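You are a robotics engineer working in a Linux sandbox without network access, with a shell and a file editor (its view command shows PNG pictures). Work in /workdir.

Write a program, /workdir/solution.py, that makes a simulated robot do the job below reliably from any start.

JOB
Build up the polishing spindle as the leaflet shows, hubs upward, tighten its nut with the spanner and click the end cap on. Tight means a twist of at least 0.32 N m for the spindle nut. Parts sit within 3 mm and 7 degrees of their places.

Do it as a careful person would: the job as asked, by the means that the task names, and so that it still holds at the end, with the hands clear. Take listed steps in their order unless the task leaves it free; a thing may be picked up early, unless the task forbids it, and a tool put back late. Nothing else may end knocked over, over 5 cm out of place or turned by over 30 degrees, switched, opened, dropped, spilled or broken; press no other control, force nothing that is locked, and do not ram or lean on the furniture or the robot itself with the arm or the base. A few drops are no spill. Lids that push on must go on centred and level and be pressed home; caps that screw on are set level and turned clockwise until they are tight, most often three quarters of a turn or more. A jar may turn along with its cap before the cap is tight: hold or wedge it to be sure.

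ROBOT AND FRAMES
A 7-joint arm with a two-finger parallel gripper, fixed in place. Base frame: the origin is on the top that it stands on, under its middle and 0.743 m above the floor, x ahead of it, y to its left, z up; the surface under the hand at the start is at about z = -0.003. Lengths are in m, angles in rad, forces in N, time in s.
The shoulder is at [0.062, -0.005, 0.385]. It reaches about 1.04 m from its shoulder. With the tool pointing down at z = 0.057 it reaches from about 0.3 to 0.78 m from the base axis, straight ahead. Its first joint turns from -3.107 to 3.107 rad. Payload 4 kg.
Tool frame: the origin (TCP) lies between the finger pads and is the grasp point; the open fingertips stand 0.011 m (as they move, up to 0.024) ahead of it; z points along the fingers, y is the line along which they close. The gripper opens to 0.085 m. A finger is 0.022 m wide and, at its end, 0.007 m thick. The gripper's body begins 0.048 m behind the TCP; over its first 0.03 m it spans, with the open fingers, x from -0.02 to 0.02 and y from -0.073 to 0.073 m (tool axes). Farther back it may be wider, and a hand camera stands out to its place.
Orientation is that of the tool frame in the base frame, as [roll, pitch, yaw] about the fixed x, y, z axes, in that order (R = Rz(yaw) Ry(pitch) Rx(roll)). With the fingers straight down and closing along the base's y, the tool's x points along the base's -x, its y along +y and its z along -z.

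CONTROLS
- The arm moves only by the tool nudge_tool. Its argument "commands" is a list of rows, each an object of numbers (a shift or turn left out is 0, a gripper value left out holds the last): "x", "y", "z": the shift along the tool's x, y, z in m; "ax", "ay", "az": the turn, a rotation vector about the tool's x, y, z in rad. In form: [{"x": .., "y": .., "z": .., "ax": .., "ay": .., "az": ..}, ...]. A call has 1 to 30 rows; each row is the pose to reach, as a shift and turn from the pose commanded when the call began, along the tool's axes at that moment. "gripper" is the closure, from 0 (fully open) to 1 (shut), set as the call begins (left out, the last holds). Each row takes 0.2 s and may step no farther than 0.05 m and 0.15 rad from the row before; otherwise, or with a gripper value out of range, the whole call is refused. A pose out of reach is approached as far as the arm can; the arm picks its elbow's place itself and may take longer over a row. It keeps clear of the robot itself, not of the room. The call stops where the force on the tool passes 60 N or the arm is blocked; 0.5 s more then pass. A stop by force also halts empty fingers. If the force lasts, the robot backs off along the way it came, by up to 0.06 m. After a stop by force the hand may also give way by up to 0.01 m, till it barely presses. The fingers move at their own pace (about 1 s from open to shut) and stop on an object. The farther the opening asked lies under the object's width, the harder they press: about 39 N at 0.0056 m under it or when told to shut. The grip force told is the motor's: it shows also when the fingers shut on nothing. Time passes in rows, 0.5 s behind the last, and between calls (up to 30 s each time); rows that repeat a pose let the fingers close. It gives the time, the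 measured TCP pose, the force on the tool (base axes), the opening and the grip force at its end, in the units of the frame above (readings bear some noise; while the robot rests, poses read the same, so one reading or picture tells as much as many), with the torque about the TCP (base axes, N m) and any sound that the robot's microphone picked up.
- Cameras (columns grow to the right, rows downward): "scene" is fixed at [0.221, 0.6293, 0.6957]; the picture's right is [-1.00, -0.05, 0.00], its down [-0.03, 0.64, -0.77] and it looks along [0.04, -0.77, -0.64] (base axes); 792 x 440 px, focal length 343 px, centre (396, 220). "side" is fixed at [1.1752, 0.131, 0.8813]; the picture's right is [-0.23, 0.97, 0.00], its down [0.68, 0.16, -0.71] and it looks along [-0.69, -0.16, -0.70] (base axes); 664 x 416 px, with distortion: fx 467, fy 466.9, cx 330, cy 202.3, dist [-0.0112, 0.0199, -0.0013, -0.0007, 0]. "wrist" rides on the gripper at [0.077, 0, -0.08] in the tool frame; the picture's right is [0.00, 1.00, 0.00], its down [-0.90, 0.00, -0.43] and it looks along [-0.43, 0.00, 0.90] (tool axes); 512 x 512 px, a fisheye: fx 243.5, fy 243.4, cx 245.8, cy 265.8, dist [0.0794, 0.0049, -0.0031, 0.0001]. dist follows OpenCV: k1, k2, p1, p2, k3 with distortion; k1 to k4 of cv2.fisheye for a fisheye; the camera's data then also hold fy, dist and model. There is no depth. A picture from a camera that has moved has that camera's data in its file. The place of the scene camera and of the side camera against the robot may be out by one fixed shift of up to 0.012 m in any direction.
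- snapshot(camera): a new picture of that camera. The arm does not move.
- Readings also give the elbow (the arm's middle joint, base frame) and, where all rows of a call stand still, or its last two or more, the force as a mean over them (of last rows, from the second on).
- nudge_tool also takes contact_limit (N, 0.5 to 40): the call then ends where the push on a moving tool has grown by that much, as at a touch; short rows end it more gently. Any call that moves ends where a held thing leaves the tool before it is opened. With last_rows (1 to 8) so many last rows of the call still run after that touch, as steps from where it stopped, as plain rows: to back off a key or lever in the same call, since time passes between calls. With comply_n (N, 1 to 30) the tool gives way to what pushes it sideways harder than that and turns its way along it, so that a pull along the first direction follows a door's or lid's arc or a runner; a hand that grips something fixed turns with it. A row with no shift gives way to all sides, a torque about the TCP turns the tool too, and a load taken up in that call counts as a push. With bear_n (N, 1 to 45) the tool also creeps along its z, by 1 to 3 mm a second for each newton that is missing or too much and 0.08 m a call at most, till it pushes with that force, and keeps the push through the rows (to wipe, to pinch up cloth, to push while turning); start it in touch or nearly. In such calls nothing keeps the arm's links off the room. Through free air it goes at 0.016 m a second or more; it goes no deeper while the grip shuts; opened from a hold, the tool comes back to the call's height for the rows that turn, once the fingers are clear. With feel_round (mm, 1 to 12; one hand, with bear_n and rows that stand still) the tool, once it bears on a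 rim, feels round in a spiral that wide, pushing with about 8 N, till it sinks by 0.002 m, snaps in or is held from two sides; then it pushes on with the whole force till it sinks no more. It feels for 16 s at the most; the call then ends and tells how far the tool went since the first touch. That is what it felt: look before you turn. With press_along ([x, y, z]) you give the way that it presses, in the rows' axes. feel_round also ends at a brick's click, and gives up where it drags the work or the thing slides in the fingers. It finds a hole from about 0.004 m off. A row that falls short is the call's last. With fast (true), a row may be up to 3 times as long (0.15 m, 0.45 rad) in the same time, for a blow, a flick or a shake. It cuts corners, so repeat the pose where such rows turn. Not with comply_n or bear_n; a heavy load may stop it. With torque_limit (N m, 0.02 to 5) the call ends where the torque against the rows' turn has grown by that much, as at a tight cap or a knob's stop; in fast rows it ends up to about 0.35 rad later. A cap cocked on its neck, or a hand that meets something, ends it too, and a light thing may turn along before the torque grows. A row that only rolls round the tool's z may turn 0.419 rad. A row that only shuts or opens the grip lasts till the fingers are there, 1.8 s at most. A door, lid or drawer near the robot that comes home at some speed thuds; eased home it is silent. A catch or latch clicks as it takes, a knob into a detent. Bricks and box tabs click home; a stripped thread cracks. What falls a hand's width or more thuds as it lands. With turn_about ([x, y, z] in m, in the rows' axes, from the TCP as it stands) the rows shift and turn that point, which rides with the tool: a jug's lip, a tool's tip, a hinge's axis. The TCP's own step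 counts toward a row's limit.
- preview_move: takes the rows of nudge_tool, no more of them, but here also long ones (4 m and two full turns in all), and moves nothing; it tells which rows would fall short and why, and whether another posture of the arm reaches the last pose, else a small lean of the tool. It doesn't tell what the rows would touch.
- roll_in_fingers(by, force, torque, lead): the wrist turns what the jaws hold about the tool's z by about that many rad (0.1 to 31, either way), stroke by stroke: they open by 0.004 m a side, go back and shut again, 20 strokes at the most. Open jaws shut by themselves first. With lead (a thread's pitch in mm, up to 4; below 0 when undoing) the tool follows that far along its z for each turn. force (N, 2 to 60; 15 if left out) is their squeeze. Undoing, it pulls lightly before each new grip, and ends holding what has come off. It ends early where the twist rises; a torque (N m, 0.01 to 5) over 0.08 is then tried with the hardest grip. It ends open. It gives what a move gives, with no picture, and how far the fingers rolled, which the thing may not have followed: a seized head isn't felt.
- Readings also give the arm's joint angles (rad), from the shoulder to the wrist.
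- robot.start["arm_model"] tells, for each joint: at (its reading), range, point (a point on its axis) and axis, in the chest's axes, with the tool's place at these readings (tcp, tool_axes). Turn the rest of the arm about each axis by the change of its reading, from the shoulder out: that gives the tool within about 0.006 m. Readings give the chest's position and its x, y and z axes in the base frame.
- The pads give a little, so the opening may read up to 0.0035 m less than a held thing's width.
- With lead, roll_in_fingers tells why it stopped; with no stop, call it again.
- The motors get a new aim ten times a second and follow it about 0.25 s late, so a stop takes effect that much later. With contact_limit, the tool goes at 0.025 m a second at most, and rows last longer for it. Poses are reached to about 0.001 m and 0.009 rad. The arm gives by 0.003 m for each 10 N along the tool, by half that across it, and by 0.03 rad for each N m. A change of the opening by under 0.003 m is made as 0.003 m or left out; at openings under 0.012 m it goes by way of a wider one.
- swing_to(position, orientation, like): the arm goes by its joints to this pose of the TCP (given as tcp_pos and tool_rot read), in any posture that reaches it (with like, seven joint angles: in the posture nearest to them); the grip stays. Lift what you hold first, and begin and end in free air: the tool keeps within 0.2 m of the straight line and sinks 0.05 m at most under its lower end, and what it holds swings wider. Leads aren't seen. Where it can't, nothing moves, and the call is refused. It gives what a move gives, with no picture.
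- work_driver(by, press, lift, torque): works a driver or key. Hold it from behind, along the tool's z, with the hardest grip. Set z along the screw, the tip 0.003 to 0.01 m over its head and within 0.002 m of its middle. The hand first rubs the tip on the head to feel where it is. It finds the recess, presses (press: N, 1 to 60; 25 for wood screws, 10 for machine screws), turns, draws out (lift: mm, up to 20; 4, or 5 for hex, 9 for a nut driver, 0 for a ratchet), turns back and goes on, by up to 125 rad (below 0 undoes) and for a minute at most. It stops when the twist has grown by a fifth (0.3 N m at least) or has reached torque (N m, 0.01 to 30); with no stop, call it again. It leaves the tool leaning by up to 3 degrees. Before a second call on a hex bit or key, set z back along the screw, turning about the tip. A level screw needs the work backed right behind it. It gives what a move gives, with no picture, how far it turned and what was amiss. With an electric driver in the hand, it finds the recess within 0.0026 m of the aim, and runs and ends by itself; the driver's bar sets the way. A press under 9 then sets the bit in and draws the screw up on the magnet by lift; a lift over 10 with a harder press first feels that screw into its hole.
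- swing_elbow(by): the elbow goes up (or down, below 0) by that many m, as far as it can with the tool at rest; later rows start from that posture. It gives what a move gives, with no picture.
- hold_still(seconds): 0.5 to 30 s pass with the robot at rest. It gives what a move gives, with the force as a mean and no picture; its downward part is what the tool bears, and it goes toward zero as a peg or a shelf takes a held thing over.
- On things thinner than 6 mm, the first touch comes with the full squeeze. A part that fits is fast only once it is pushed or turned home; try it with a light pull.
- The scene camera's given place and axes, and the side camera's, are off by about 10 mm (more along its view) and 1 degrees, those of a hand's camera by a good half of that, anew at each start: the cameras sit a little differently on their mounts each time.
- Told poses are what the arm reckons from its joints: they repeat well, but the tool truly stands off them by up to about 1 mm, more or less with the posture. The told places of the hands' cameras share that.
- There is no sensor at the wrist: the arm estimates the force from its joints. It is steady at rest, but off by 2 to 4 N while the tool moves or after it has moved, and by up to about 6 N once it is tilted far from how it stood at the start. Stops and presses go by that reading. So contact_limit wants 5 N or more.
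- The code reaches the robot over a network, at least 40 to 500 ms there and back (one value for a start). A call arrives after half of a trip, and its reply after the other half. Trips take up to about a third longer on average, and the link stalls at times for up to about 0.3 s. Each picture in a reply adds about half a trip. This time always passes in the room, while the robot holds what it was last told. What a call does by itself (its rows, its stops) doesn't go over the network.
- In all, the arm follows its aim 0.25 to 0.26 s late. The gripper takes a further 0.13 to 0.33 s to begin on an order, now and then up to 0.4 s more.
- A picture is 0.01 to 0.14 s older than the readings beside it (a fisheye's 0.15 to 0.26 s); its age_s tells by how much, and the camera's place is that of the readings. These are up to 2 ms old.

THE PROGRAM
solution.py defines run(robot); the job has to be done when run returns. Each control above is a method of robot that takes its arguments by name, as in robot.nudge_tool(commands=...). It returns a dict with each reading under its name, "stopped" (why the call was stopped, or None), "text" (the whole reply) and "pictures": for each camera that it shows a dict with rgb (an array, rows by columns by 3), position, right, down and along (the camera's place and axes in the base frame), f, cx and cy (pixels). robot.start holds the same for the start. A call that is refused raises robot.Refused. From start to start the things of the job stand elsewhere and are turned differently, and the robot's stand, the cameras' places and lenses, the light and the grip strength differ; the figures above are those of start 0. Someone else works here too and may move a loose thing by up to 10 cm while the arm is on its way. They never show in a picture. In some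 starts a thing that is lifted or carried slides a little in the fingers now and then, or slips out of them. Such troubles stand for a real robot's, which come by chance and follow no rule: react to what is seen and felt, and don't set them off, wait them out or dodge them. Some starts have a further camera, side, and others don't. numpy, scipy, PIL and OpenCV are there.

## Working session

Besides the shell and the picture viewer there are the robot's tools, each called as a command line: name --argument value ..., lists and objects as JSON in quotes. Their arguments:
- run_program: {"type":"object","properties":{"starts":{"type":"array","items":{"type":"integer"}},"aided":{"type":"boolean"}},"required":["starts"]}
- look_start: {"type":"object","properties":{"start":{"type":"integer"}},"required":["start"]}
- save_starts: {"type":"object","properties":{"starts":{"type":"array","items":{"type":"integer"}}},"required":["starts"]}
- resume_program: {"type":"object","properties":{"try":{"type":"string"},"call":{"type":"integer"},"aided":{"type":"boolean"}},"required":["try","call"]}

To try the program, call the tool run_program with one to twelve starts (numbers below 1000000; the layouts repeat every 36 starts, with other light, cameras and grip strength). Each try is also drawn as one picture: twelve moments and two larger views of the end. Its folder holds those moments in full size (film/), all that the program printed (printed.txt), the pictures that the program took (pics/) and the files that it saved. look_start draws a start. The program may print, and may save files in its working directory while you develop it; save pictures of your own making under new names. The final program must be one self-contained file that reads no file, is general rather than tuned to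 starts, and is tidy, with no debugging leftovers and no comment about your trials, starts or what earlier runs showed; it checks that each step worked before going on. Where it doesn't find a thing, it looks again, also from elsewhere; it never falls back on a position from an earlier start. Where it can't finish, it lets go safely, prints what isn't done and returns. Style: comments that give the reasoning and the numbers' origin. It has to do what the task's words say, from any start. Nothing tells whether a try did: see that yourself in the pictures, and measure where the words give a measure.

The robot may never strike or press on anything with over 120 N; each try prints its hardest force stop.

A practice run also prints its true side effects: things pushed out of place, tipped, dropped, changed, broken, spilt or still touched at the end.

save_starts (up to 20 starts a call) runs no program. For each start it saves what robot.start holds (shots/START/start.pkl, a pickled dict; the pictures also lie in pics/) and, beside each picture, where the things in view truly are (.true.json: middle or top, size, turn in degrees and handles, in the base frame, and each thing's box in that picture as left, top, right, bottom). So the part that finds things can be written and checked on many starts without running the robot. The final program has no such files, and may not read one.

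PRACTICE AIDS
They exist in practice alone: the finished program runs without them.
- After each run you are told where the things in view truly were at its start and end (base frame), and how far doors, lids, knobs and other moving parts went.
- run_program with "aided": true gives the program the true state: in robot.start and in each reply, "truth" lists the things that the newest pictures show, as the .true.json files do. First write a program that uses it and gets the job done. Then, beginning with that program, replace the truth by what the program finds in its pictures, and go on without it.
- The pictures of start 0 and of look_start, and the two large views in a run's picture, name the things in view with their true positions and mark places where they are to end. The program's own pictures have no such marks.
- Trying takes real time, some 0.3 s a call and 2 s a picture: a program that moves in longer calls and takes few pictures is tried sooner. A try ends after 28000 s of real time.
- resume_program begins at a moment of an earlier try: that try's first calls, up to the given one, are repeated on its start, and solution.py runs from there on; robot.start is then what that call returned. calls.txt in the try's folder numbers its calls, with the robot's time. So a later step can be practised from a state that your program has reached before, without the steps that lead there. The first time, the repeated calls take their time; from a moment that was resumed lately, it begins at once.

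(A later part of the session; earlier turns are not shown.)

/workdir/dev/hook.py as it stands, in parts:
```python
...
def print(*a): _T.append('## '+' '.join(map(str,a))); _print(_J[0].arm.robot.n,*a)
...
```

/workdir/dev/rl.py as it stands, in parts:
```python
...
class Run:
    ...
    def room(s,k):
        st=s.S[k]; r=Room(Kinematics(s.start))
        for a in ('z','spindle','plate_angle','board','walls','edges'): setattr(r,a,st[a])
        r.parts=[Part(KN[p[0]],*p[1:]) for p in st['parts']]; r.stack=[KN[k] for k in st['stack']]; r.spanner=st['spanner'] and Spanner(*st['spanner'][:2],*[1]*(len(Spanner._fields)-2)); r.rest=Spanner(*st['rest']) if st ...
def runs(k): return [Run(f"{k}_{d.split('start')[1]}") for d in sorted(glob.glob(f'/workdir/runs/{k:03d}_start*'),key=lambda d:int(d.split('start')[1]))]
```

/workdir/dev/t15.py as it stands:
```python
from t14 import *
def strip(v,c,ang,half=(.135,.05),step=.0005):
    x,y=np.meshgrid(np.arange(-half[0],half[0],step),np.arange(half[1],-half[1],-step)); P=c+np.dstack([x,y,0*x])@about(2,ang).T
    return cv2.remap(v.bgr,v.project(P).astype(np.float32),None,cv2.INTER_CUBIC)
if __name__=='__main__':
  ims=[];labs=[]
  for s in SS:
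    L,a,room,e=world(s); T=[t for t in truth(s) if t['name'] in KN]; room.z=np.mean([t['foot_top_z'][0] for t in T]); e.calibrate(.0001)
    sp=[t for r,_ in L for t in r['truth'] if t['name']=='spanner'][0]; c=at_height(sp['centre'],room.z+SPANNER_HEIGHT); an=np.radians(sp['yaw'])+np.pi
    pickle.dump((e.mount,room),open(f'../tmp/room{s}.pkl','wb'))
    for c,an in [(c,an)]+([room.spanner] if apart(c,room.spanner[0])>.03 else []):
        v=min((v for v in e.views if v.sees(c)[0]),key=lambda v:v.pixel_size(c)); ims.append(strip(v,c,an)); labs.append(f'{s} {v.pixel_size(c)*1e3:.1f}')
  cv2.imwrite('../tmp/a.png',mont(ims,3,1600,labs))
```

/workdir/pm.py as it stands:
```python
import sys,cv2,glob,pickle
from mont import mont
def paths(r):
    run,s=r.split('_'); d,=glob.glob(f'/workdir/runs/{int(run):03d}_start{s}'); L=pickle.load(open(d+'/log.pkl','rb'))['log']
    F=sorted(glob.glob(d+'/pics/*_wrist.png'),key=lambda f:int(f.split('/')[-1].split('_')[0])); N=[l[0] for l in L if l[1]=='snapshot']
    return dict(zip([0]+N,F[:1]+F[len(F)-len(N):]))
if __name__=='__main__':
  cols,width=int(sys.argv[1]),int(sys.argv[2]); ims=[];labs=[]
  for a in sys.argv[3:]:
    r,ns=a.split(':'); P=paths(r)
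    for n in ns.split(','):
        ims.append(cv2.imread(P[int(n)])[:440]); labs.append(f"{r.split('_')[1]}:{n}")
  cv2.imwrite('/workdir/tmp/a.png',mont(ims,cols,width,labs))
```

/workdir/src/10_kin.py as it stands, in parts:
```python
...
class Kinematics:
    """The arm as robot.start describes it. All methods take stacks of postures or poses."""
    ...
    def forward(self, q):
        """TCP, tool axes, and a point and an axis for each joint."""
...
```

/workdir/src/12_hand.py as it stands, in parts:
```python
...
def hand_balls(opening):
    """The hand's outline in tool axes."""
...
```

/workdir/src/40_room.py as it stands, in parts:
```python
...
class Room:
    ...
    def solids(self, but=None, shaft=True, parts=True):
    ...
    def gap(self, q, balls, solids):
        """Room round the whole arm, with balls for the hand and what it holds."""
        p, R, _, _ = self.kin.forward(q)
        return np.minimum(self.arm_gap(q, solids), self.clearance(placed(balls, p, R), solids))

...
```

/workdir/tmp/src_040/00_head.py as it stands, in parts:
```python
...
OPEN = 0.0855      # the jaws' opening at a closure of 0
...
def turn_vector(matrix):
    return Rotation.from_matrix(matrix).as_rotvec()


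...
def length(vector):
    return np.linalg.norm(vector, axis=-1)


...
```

```bash
cd /workdir/dev; cat rl.py; cat > t80.py <<'E'
from rl import *
import sys
np.set_printoptions(precision=3,suppress=True,linewidth=170)
r=Run('47_160'); room=r.room(-1); S=room.solids(); kin=room.kin
print(kin.range.T, room.spindle, room.board)
for n in (28,29,187):
    l=r.L[n]
    q0=np.array(r.L[n-1][3].get('joint angles') or r.L[n-2][3]['joint angles']); q1=np.array(l[3]['joint angles']); like=np.array(l[4]['like'])
    way=np.linspace(q0,like,13); tcp=kin.forward(way)[0]
    print(n,l[3]['text'][:700] if 'text' in l[3] else l[3])
    print(np.c_[way,tcp,length(tcp-np.linspace(tcp[0],tcp[-1],13)),room.gap(way,hand_balls(OPEN),S)])
    print('share',(q1-q0)/(like-q0))
E
python t80.py
```

```text
from t15 import *
from pm import paths
class Run:
    def __init__(s,r):
        run,n=r.split('_'); s.dir=f'/workdir/runs/{int(run):03d}_start{n}'; s.P=paths(r); D=pickle.load(open(s.dir+'/log.pkl','rb')); s.L={l[0]:l for l in D['log']}; s.S=D['states'] or pickle.load(open(f'/workdir/runs/042_start{n}/log.pkl','rb'))['states'][:2]; s.start=D['start']; s.mount=s.S[-1]['mount']; s.z=s.S[-1]['z']; s.name=r
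    def view(s,n): return mkview(pic(s.P[n]),s.mount)
    def truth(s,n,name): return [t for t in s.L[n][3].get('truth',[]) if name in t['name']]
    def pics(s,tag): return [n for n,l in s.L.items() if l[1]=='snapshot' and tag in '/'.join(l[2])]
    def room(s,k):
        st=s.S[k]; r=Room(Kinematics(s.start))
        for a in ('z','spindle','plate_angle','board','walls','edges'): setattr(r,a,st[a])
        r.parts=[Part(KN[p[0]],*p[1:]) for p in st['parts']]; r.stack=[KN[k] for k in st['stack']]; r.spanner=st['spanner'] and Spanner(*st['spanner'][:2],*[1]*(len(Spanner._fields)-2)); r.rest=Spanner(*st['rest']) if st.get('rest') else r.spanner; return r
def runs(k): return [Run(f"{k}_{d.split('start')[1]}") for d in sorted(glob.glob(f'/workdir/runs/{k:03d}_start*'),key=lambda d:int(d.split('start')[1]))]
[[-2.4   -0.45  -3.054  0.035 -3.054 -2.042 -3.054]
 [ 2.4    2.199  3.054  2.531  3.054  2.042  3.054]] [ 0.513 -0.067  0.   ] (array([ 0.517, -0.455,  0.   ]), np.float64(3.7459111843077517))
28 t: 90.3
tcp_pos: [0.5611, -0.1219, 0.2451]
tool_rot: [2.916, -0.96, 0.288]
wrist_force: [0.6, 0.5, 4.3]
ft_torque: [-0.26, 0.72, -0.11]
opening: 0.0851
grip_force: 0.0
joint angles: [-0.45, 0.606, 0.038, 2.423, 0.555, -0.89, 0.059]
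elbow: [0.2732, -0.1089, 0.7311]
chest position: [-0.0, -0.0002, 0.3848]
chest axes: [[1.0, -0.0004, 0.0], [0.0004, 1.0, 0.0], [0.0, 0.0, 1.0]]
stops so far: 1, the hardest at 67 N
stopped: the force on the tool passed its limit at 67 N (the readings are from after the stop); the commanded pose is now the measured one
[[ 0.562  0.279 -0.044  2.386 -1.716 -0.848  0.606  0.456 -0.004  0.31   0.     0.069]
 [ 0.459  0.317 -0.031  2.39  -1.502 -0.863  0.578  0.49  -0.036  0.322  0.04   0.068]
 [ 0.355  0.355 -0.017  2.393 -1.288 -0.878  0.551  0.519 -0.065  0.331  0.074  0.066]
 [ 0.252  0.394 -0.004  2.397 -1.073 -0.894  0.523  0.543 -0.092  0.335  0.101  0.064]
 [ 0.149  0.432  0.009  2.401 -0.859 -0.909  0.496  0.563 -0.115  0.335  0.12   0.061]
 [ 0.045  0.47   0.022  2.405 -0.645 -0.924  0.468  0.577 -0.135  0.33   0.132  0.059]
 [-0.058  0.508  0.036  2.408 -0.431 -0.939  0.44   0.586 -0.152  0.32   0.136  0.057]
 [-0.162  0.546  0.049  2.412 -0.216 -0.955  0.413  0.589 -0.166  0.306  0.132  0.047]
 [-0.265  0.584  0.062  2.416 -0.002 -0.97   0.385  0.586 -0.176  0.287  0.12   0.033]
 [-0.368  0.623  0.076  2.42   0.212 -0.985  0.358  0.577 -0.182  0.266  0.1    0.026]
 [-0.472  0.661  0.089  2.423  0.426 -1.     0.33   0.561 -0.183  0.244  0.074  0.019]
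 [-0.575  0.699  0.102  2.427  0.641 -1.015  0.302  0.539 -0.18   0.223  0.04   0.004]
 [-0.678  0.737  0.115  2.431  0.855 -1.031  0.275  0.512 -0.173  0.204  0.     0.002]]
share [0.816 0.714 0.514 0.827 0.883 0.23  1.652]
29 t: 92.3
tcp_pos: [0.5686, -0.1383, 0.2402]
tool_rot: [2.808, -0.818, 0.431]
wrist_force: [0.4, -24.4, 1.0]
ft_torque: [-0.11, 0.36, 1.18]
opening: 0.0825
grip_force: 0.1
joint angles: [-0.494, 0.553, -0.037, 2.32, 0.581, -0.625, 0.126]
elbow: [0.2521, -0.1099, 0.743]
chest position: [0.0001, -0.0001, 0.3848]
chest axes: [[1.0, -0.0002, 0.0], [0.0002, 1.0, 0.0002], [0.0, -0.0002, 1.0]]
stops so far: 2, the hardest at 70 N
stopped: the force on the tool passed its limit at 70 N (the readings are from after the stop); the commanded pose is now the measured one
[[-0.45   0.606  0.038  2.423  0.555 -0.89   0.059  0.561 -0.121  0.245  0.    -0.011]
 [-0.458  0.611  0.03   2.38   0.533 -0.812  0.123  0.566 -0.138  0.235  0.007 -0.012]
 [-0.465  0.617  0.023  2.337  0.512 -0.734  0.187  0.569 -0.154  0.226  0.013  0.003]
 [-0.473  0.622  0.015  2.295  0.49  -0.656  0.25   0.572 -0.17   0.217  0.017  0.001]
 [-0.48   0.628  0.008  2.252  0.468 -0.578  0.314  0.575 -0.185  0.21   0.021  0.002]
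 [-0.488  0.633  0.     2.209  0.447 -0.5    0.378  0.576 -0.2    0.204  0.023  0.012]
 [-0.495  0.639 -0.007  2.166  0.425 -0.422  0.442  0.577 -0.214  0.198  0.024  0.022]
 [-0.503  0.644 -0.015  2.123  0.403 -0.344  0.505  0.578 -0.227  0.193  0.023  0.033]
 [-0.51   0.649 -0.022  2.081  0.381 -0.266  0.569  0.577 -0.239  0.189  0.021  0.042]
 [-0.518  0.655 -0.03   2.038  0.36  -0.188  0.633  0.577 -0.25   0.186  0.018  0.051]
 [-0.525  0.66  -0.038  1.995  0.338 -0.11   0.697  0.576 -0.259  0.183  0.013  0.051]
 [-0.533  0.666 -0.045  1.952  0.316 -0.033  0.76   0.574 -0.268  0.181  0.007  0.051]
 [-0.54   0.671 -0.053  1.91   0.295  0.045  0.824  0.573 -0.275  0.18   0.     0.051]]
share [ 0.488 -0.815  0.827  0.201 -0.1    0.283  0.088]
187 t: 424.1
tcp_pos: [0.5933, -0.0469, 0.2779]
tool_rot: [-1.993, -0.52, -1.281]
wrist_force: [1.0, -0.5, 3.3]
ft_torque: [-0.14, 0.49, 0.02]
opening: 0.0629
grip_force: 0.0
joint angles: [-0.396, 0.731, -0.162, 2.492, 0.295, -1.244, -0.876]
elbow: [0.3161, -0.1129, 0.6988]
chest position: [0.0002, 0.0002, 0.3848]
chest axes: [[1.0, 0.0004, -0.0001], [-0.0004, 1.0, 0.0], [0.0001, 0.0, 1.0]]
stops so far: 3, the hardest at 81 N
stopped: the force on the tool passed its limit at 81 N (the readings are from after the stop); the commanded pose is now the measured one
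[[-0.78   0.471  0.124  2.428  1.47  -1.129 -0.272  0.48  -0.081  0.318  0.     0.059]
 [-0.661  0.51   0.103  2.428  1.271 -1.144 -0.294  0.518 -0.062  0.322  0.038  0.057]
 [-0.543  0.549  0.083  2.428  1.072 -1.159 -0.316  0.551 -0.043  0.323  0.069  0.055]
 [-0.424  0.587  0.062  2.429  0.872 -1.174 -0.338  0.578 -0.022  0.32   0.093  0.041]
 [-0.305  0.626  0.041  2.429  0.673 -1.189 -0.36   0.598 -0.     0.313  0.111  0.04 ]
 [-0.187  0.665  0.021  2.429  0.474 -1.204 -0.382  0.612  0.021  0.301  0.121  0.041]
 [-0.068  0.704 -0.     2.429  0.275 -1.219 -0.404  0.62   0.042  0.287  0.124  0.041]
 [ 0.051  0.743 -0.021  2.43   0.075 -1.234 -0.426  0.62   0.062  0.27   0.12   0.05 ]
 [ 0.169  0.781 -0.042  2.43  -0.124 -1.249 -0.448  0.613  0.08   0.252  0.109  0.046]
 [ 0.288  0.82  -0.062  2.43  -0.323 -1.264 -0.47   0.6    0.094  0.233  0.091  0.049]
 [ 0.407  0.859 -0.083  2.43  -0.522 -1.279 -0.492  0.58   0.106  0.215  0.067  0.049]
 [ 0.525  0.898 -0.104  2.431 -0.721 -1.294 -0.514  0.555  0.113  0.2    0.036  0.049]
 [ 0.644  0.937 -0.124  2.431 -0.921 -1.309 -0.536  0.525  0.116  0.189  0.     0.05 ]]
share [ 0.27   0.558  1.152 23.443  0.492  0.639  2.288]
```

```bash
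cd /workdir/dev; ls ../runs | cut -d_ -f1 | uniq -c | tail -22; ls t7*.py t6*.py; head -30 t74.py t76.py t77.py t78.py t79.py 2>/dev/null | cut -c1-220 | head -120
```

```text
      1 026
      8 027
      2 028
      1 029
     12 030
      1 031
      1 032
      1 033
      1 034
     12 035
      1 036
     12 037
      1 038
      1 039
     12 040
      1 041
     12 042
      1 043
      1 044
      1 045
      1 046
     12 047
t6.py
t60.py
t61.py
t62.py
t63.py
t64.py
t65.py
t7.py
t70.py
t71.py
t72.py
t73.py
t74.py
t75.py
t76.py
t77.py
t78.py
t79.py
==> t74.py <==
from t64 import *
r=Run('42_114'); print(true_board(r)); 
for k in (1,-1):
    st=r.S[k]; print(st['board'],[(np.round(n,2),round(o,3)) for n,o in st['edges']],[(np.round(n,2),round(o,3)) for n,o in st['walls']])
last=None
for n,l in r.L.items():
    if l[1]=='snapshot':
        t=r.truth(n,'leaflet')
        if t and (last is None or length(np.array(t[0]['centre'])-last)>.002): last=np.array(t[0]['centre']); print(n,last,t[0]['yaw'])
print([(n,l[3]['wrist_force']) for n,l in r.L.items() if n>250 and length(np.array(l[3].get('wrist_force',[0])))>12][:20])

==> t76.py <==
import glob,pickle,re,collections,numpy as np
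C=collections.Counter(); N=0; Q=[]
for d in sorted(glob.glob('/workdir/runs/0[2-9]*/log.pkl')):
    if int(d.split('/')[3][:3])<30: continue
    D=pickle.load(open(d,'rb')); T=open(d.replace('log.pkl','trace.txt')).read()
    if 'look the bench over' not in T: continue
    N+=1
    s=re.findall(r'## Trying to (?:put on the )?(.*?)(?: \(step \d+\))?: it slipped',T); C.update(s)
    odd=set()
    for l in D['log']:
        if l[1]=='snapshot':
            for t in l[3].get('truth',[]):
                if t['name'] not in('spanner','leaflet') and t.get('tilt',0)>30 and t['centre'][2]<.04: odd.add((t['name'],round(t['tilt'],-1)))
        if l[1]=='swing_to' and int(d.split('/')[3][:3])>=35 and l[0]<800: Q.append(l[4]['like']+['sweep' in T])
    if odd: print(d.split('/')[3],odd)
print(N,C); Q=np.array(Q); print(len(Q),np.percentile(Q[:,1],[0,.1,1,2,5,10]),np.percentile(np.abs(Q[:,0]),[90,95,99,99.9]))

==> t77.py <==
from rl import *
r=Run('42_114'); c=np.array([.219,.13,.009]); L=[]
for n in r.pics('look'):
    if n>247:
        l=r.L[n-1][3]; t=[t for t in r.truth(n,'spacer') if t['centre'][2]<.02]
        if t: L.append((length(np.array(l['tcp_pos'])-c),n,t[0]))
print(L[0],L[-1]); L.sort(key=lambda x:x[0]); T=[]
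for d,n,t in L[:24:2]:
    v=r.view(n); p=pic(r.P[n]); uv=v.project(c); 
    im=cv2.getRectSubPix(np.asarray(p['rgb']),(64,64),tuple(map(float,uv))); im=cv2.resize(im,(200,200),interpolation=cv2.INTER_CUBIC); cv2.putText(im,f"{n} {length(v.place-c):.2f}",(2,14),0,.5,(255,255,255)); T.append(i
cv2.imwrite('/workdir/tmp/a.png',np.vstack([np.hstack(T[:6]),np.hstack(T[6:12])])[...,::-1])

==> t78.py <==
from rl import *
import types
r=Run('42_125'); room=r.room(-1); print([(p.kind.name,p.place,round(p.angle,2),round(p.score,2)) for p in room.parts],room.spindle,room.plate_angle)
part=[p for p in room.parts if p.kind is NUT][0]; print((part.place-room.spindle)@about(2,room.plate_angle), np.degrees(part.angle-room.plate_angle))
arm=types.SimpleNamespace(joints=r.S[-1]['joints']); f=Fitter(arm,room,None)
pl,ch=f.grips(part,ANY_LEANS); print(len(pl))
p=np.array([c[0] for c in ch]); R=np.array([c[1] for c in ch])
print((room.hand_gap(p,R,hand_balls(.03),room.solids(part)).reshape(-1,6)*1e3).round(1))
print([ (p[0],p[1],p[2]) for p in r.S[-2]['parts']])
v=r.view(345); im=cv2.getRectSubPix(np.asarray(pic(r.P[345])['rgb']),(240,240),tuple(map(float,v.project(part.place)))); cv2.imwrite('/workdir/tmp/a.png',cv2.resize(im,(480,480))[...,::-1])

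==> t79.py <==
from rl import *
import types
from multiprocessing import Pool
def job(name):
    r=Run(name); room=r.room(1); room.stack=list(STACK); room.parts=[]; rng=np.random.default_rng(len(name)+int(name.split('_')[1]))
    arm=types.SimpleNamespace(joints=r.S[1]['joints']); f=Fitter(arm,room,None); out=[]
    for k in range(8):
        d=rng.uniform(.018,.035); a=room.plate_angle+k*np.pi/2
        part=Part(CAP,room.spindle+about(2,a)@[PLATE_HALF+d,rng.uniform(-.055,.055),0]); room.parts=[part]
        pl,ch=f.grips(part,ANY_LEANS); g=max([p.gap for p in pl],default=0)
        out.append(g)
        if g<.003: print(name,round(d,3),'rel',round(np.degrees(wrap(a-bearing(room.spindle)))),'r %.2f'%apart(room.spindle,room.kin.shoulder),round(g,4))
    return out
if __name__=='__main__':
    G=np.ravel(Pool(2).map(job,[r.name for r in runs(40)+runs(42)])); print(len(G),(G<.001).mean(),(G<.003).mean())
```

```bash
cd /workdir/dev; cat > t81.py <<'E'
from rl import *
import sys,re
np.set_printoptions(precision=2,suppress=True,linewidth=190)
rows=[]
for k in (35,37,40,42,47):
  for r in runs(k):
    kin=Kinematics(r.start)
    prev=r.start
    for n,l in r.L.items():
        if l[1]=='swing_to' and 'joint angles' in l[3] and 'joint angles' in prev:
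            q0=np.array(prev['joint angles']); q1=np.array(l[3]['joint angles']); like=np.array(l[4]['like'])
            way=np.linspace(q0,like,13); tcp,R=kin.forward(way)[:2]
            dev=length(tcp-np.linspace(tcp[0],tcp[-1],13)).max()
            rot=length(turn_vector(R[1:]@R[:-1].transpose(0,2,1))).sum()
            rows.append(dict(name=r.name,n=n,q0=q0,q1=q1,like=like,dt=l[3]['t']-prev['t'],dev=dev,path=length(np.diff(tcp,axis=0)).sum(),rot=rot,stop=l[3]['stopped'],prevcall=pc,text=l[3].get('text','')))
        if 'joint angles' in l[3]: prev=l[3]; pc=l[1]
pickle.dump(rows,open('/workdir/tmp/sw.pkl','wb'))
print(len(rows))
for x in rows:
    if x['stop'] and 'left the tool' not in x['stop']: print(x['name'],x['n'],x['stop'][:50],'dt %.1f dev %.3f'%(x['dt'],x['dev']),'\n   ',x['q0'],x['like'],(x['q1']-x['q0'])/(x['like']-x['q0']))
d=np.array([np.abs(x['q1']-x['like']).max() for x in rows if not x['stop']]); print(np.percentile(d,[50,90,99,99.9,100]))
E
python t81.py
```

```text
Traceback (most recent call last):
  File "/workdir/dev/t81.py", line 15, in <module>
    rows.append(dict(name=r.name,n=n,q0=q0,q1=q1,like=like,dt=l[3]['t']-prev['t'],dev=dev,path=length(np.diff(tcp,axis=0)).sum(),rot=rot,stop=l[3]['stopped'],prevcall=pc,text=l[3].get('text','')))
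                                                                                                                                                                       ^^
NameError: name 'pc' is not defined. Did you mean: 'pic'?
```

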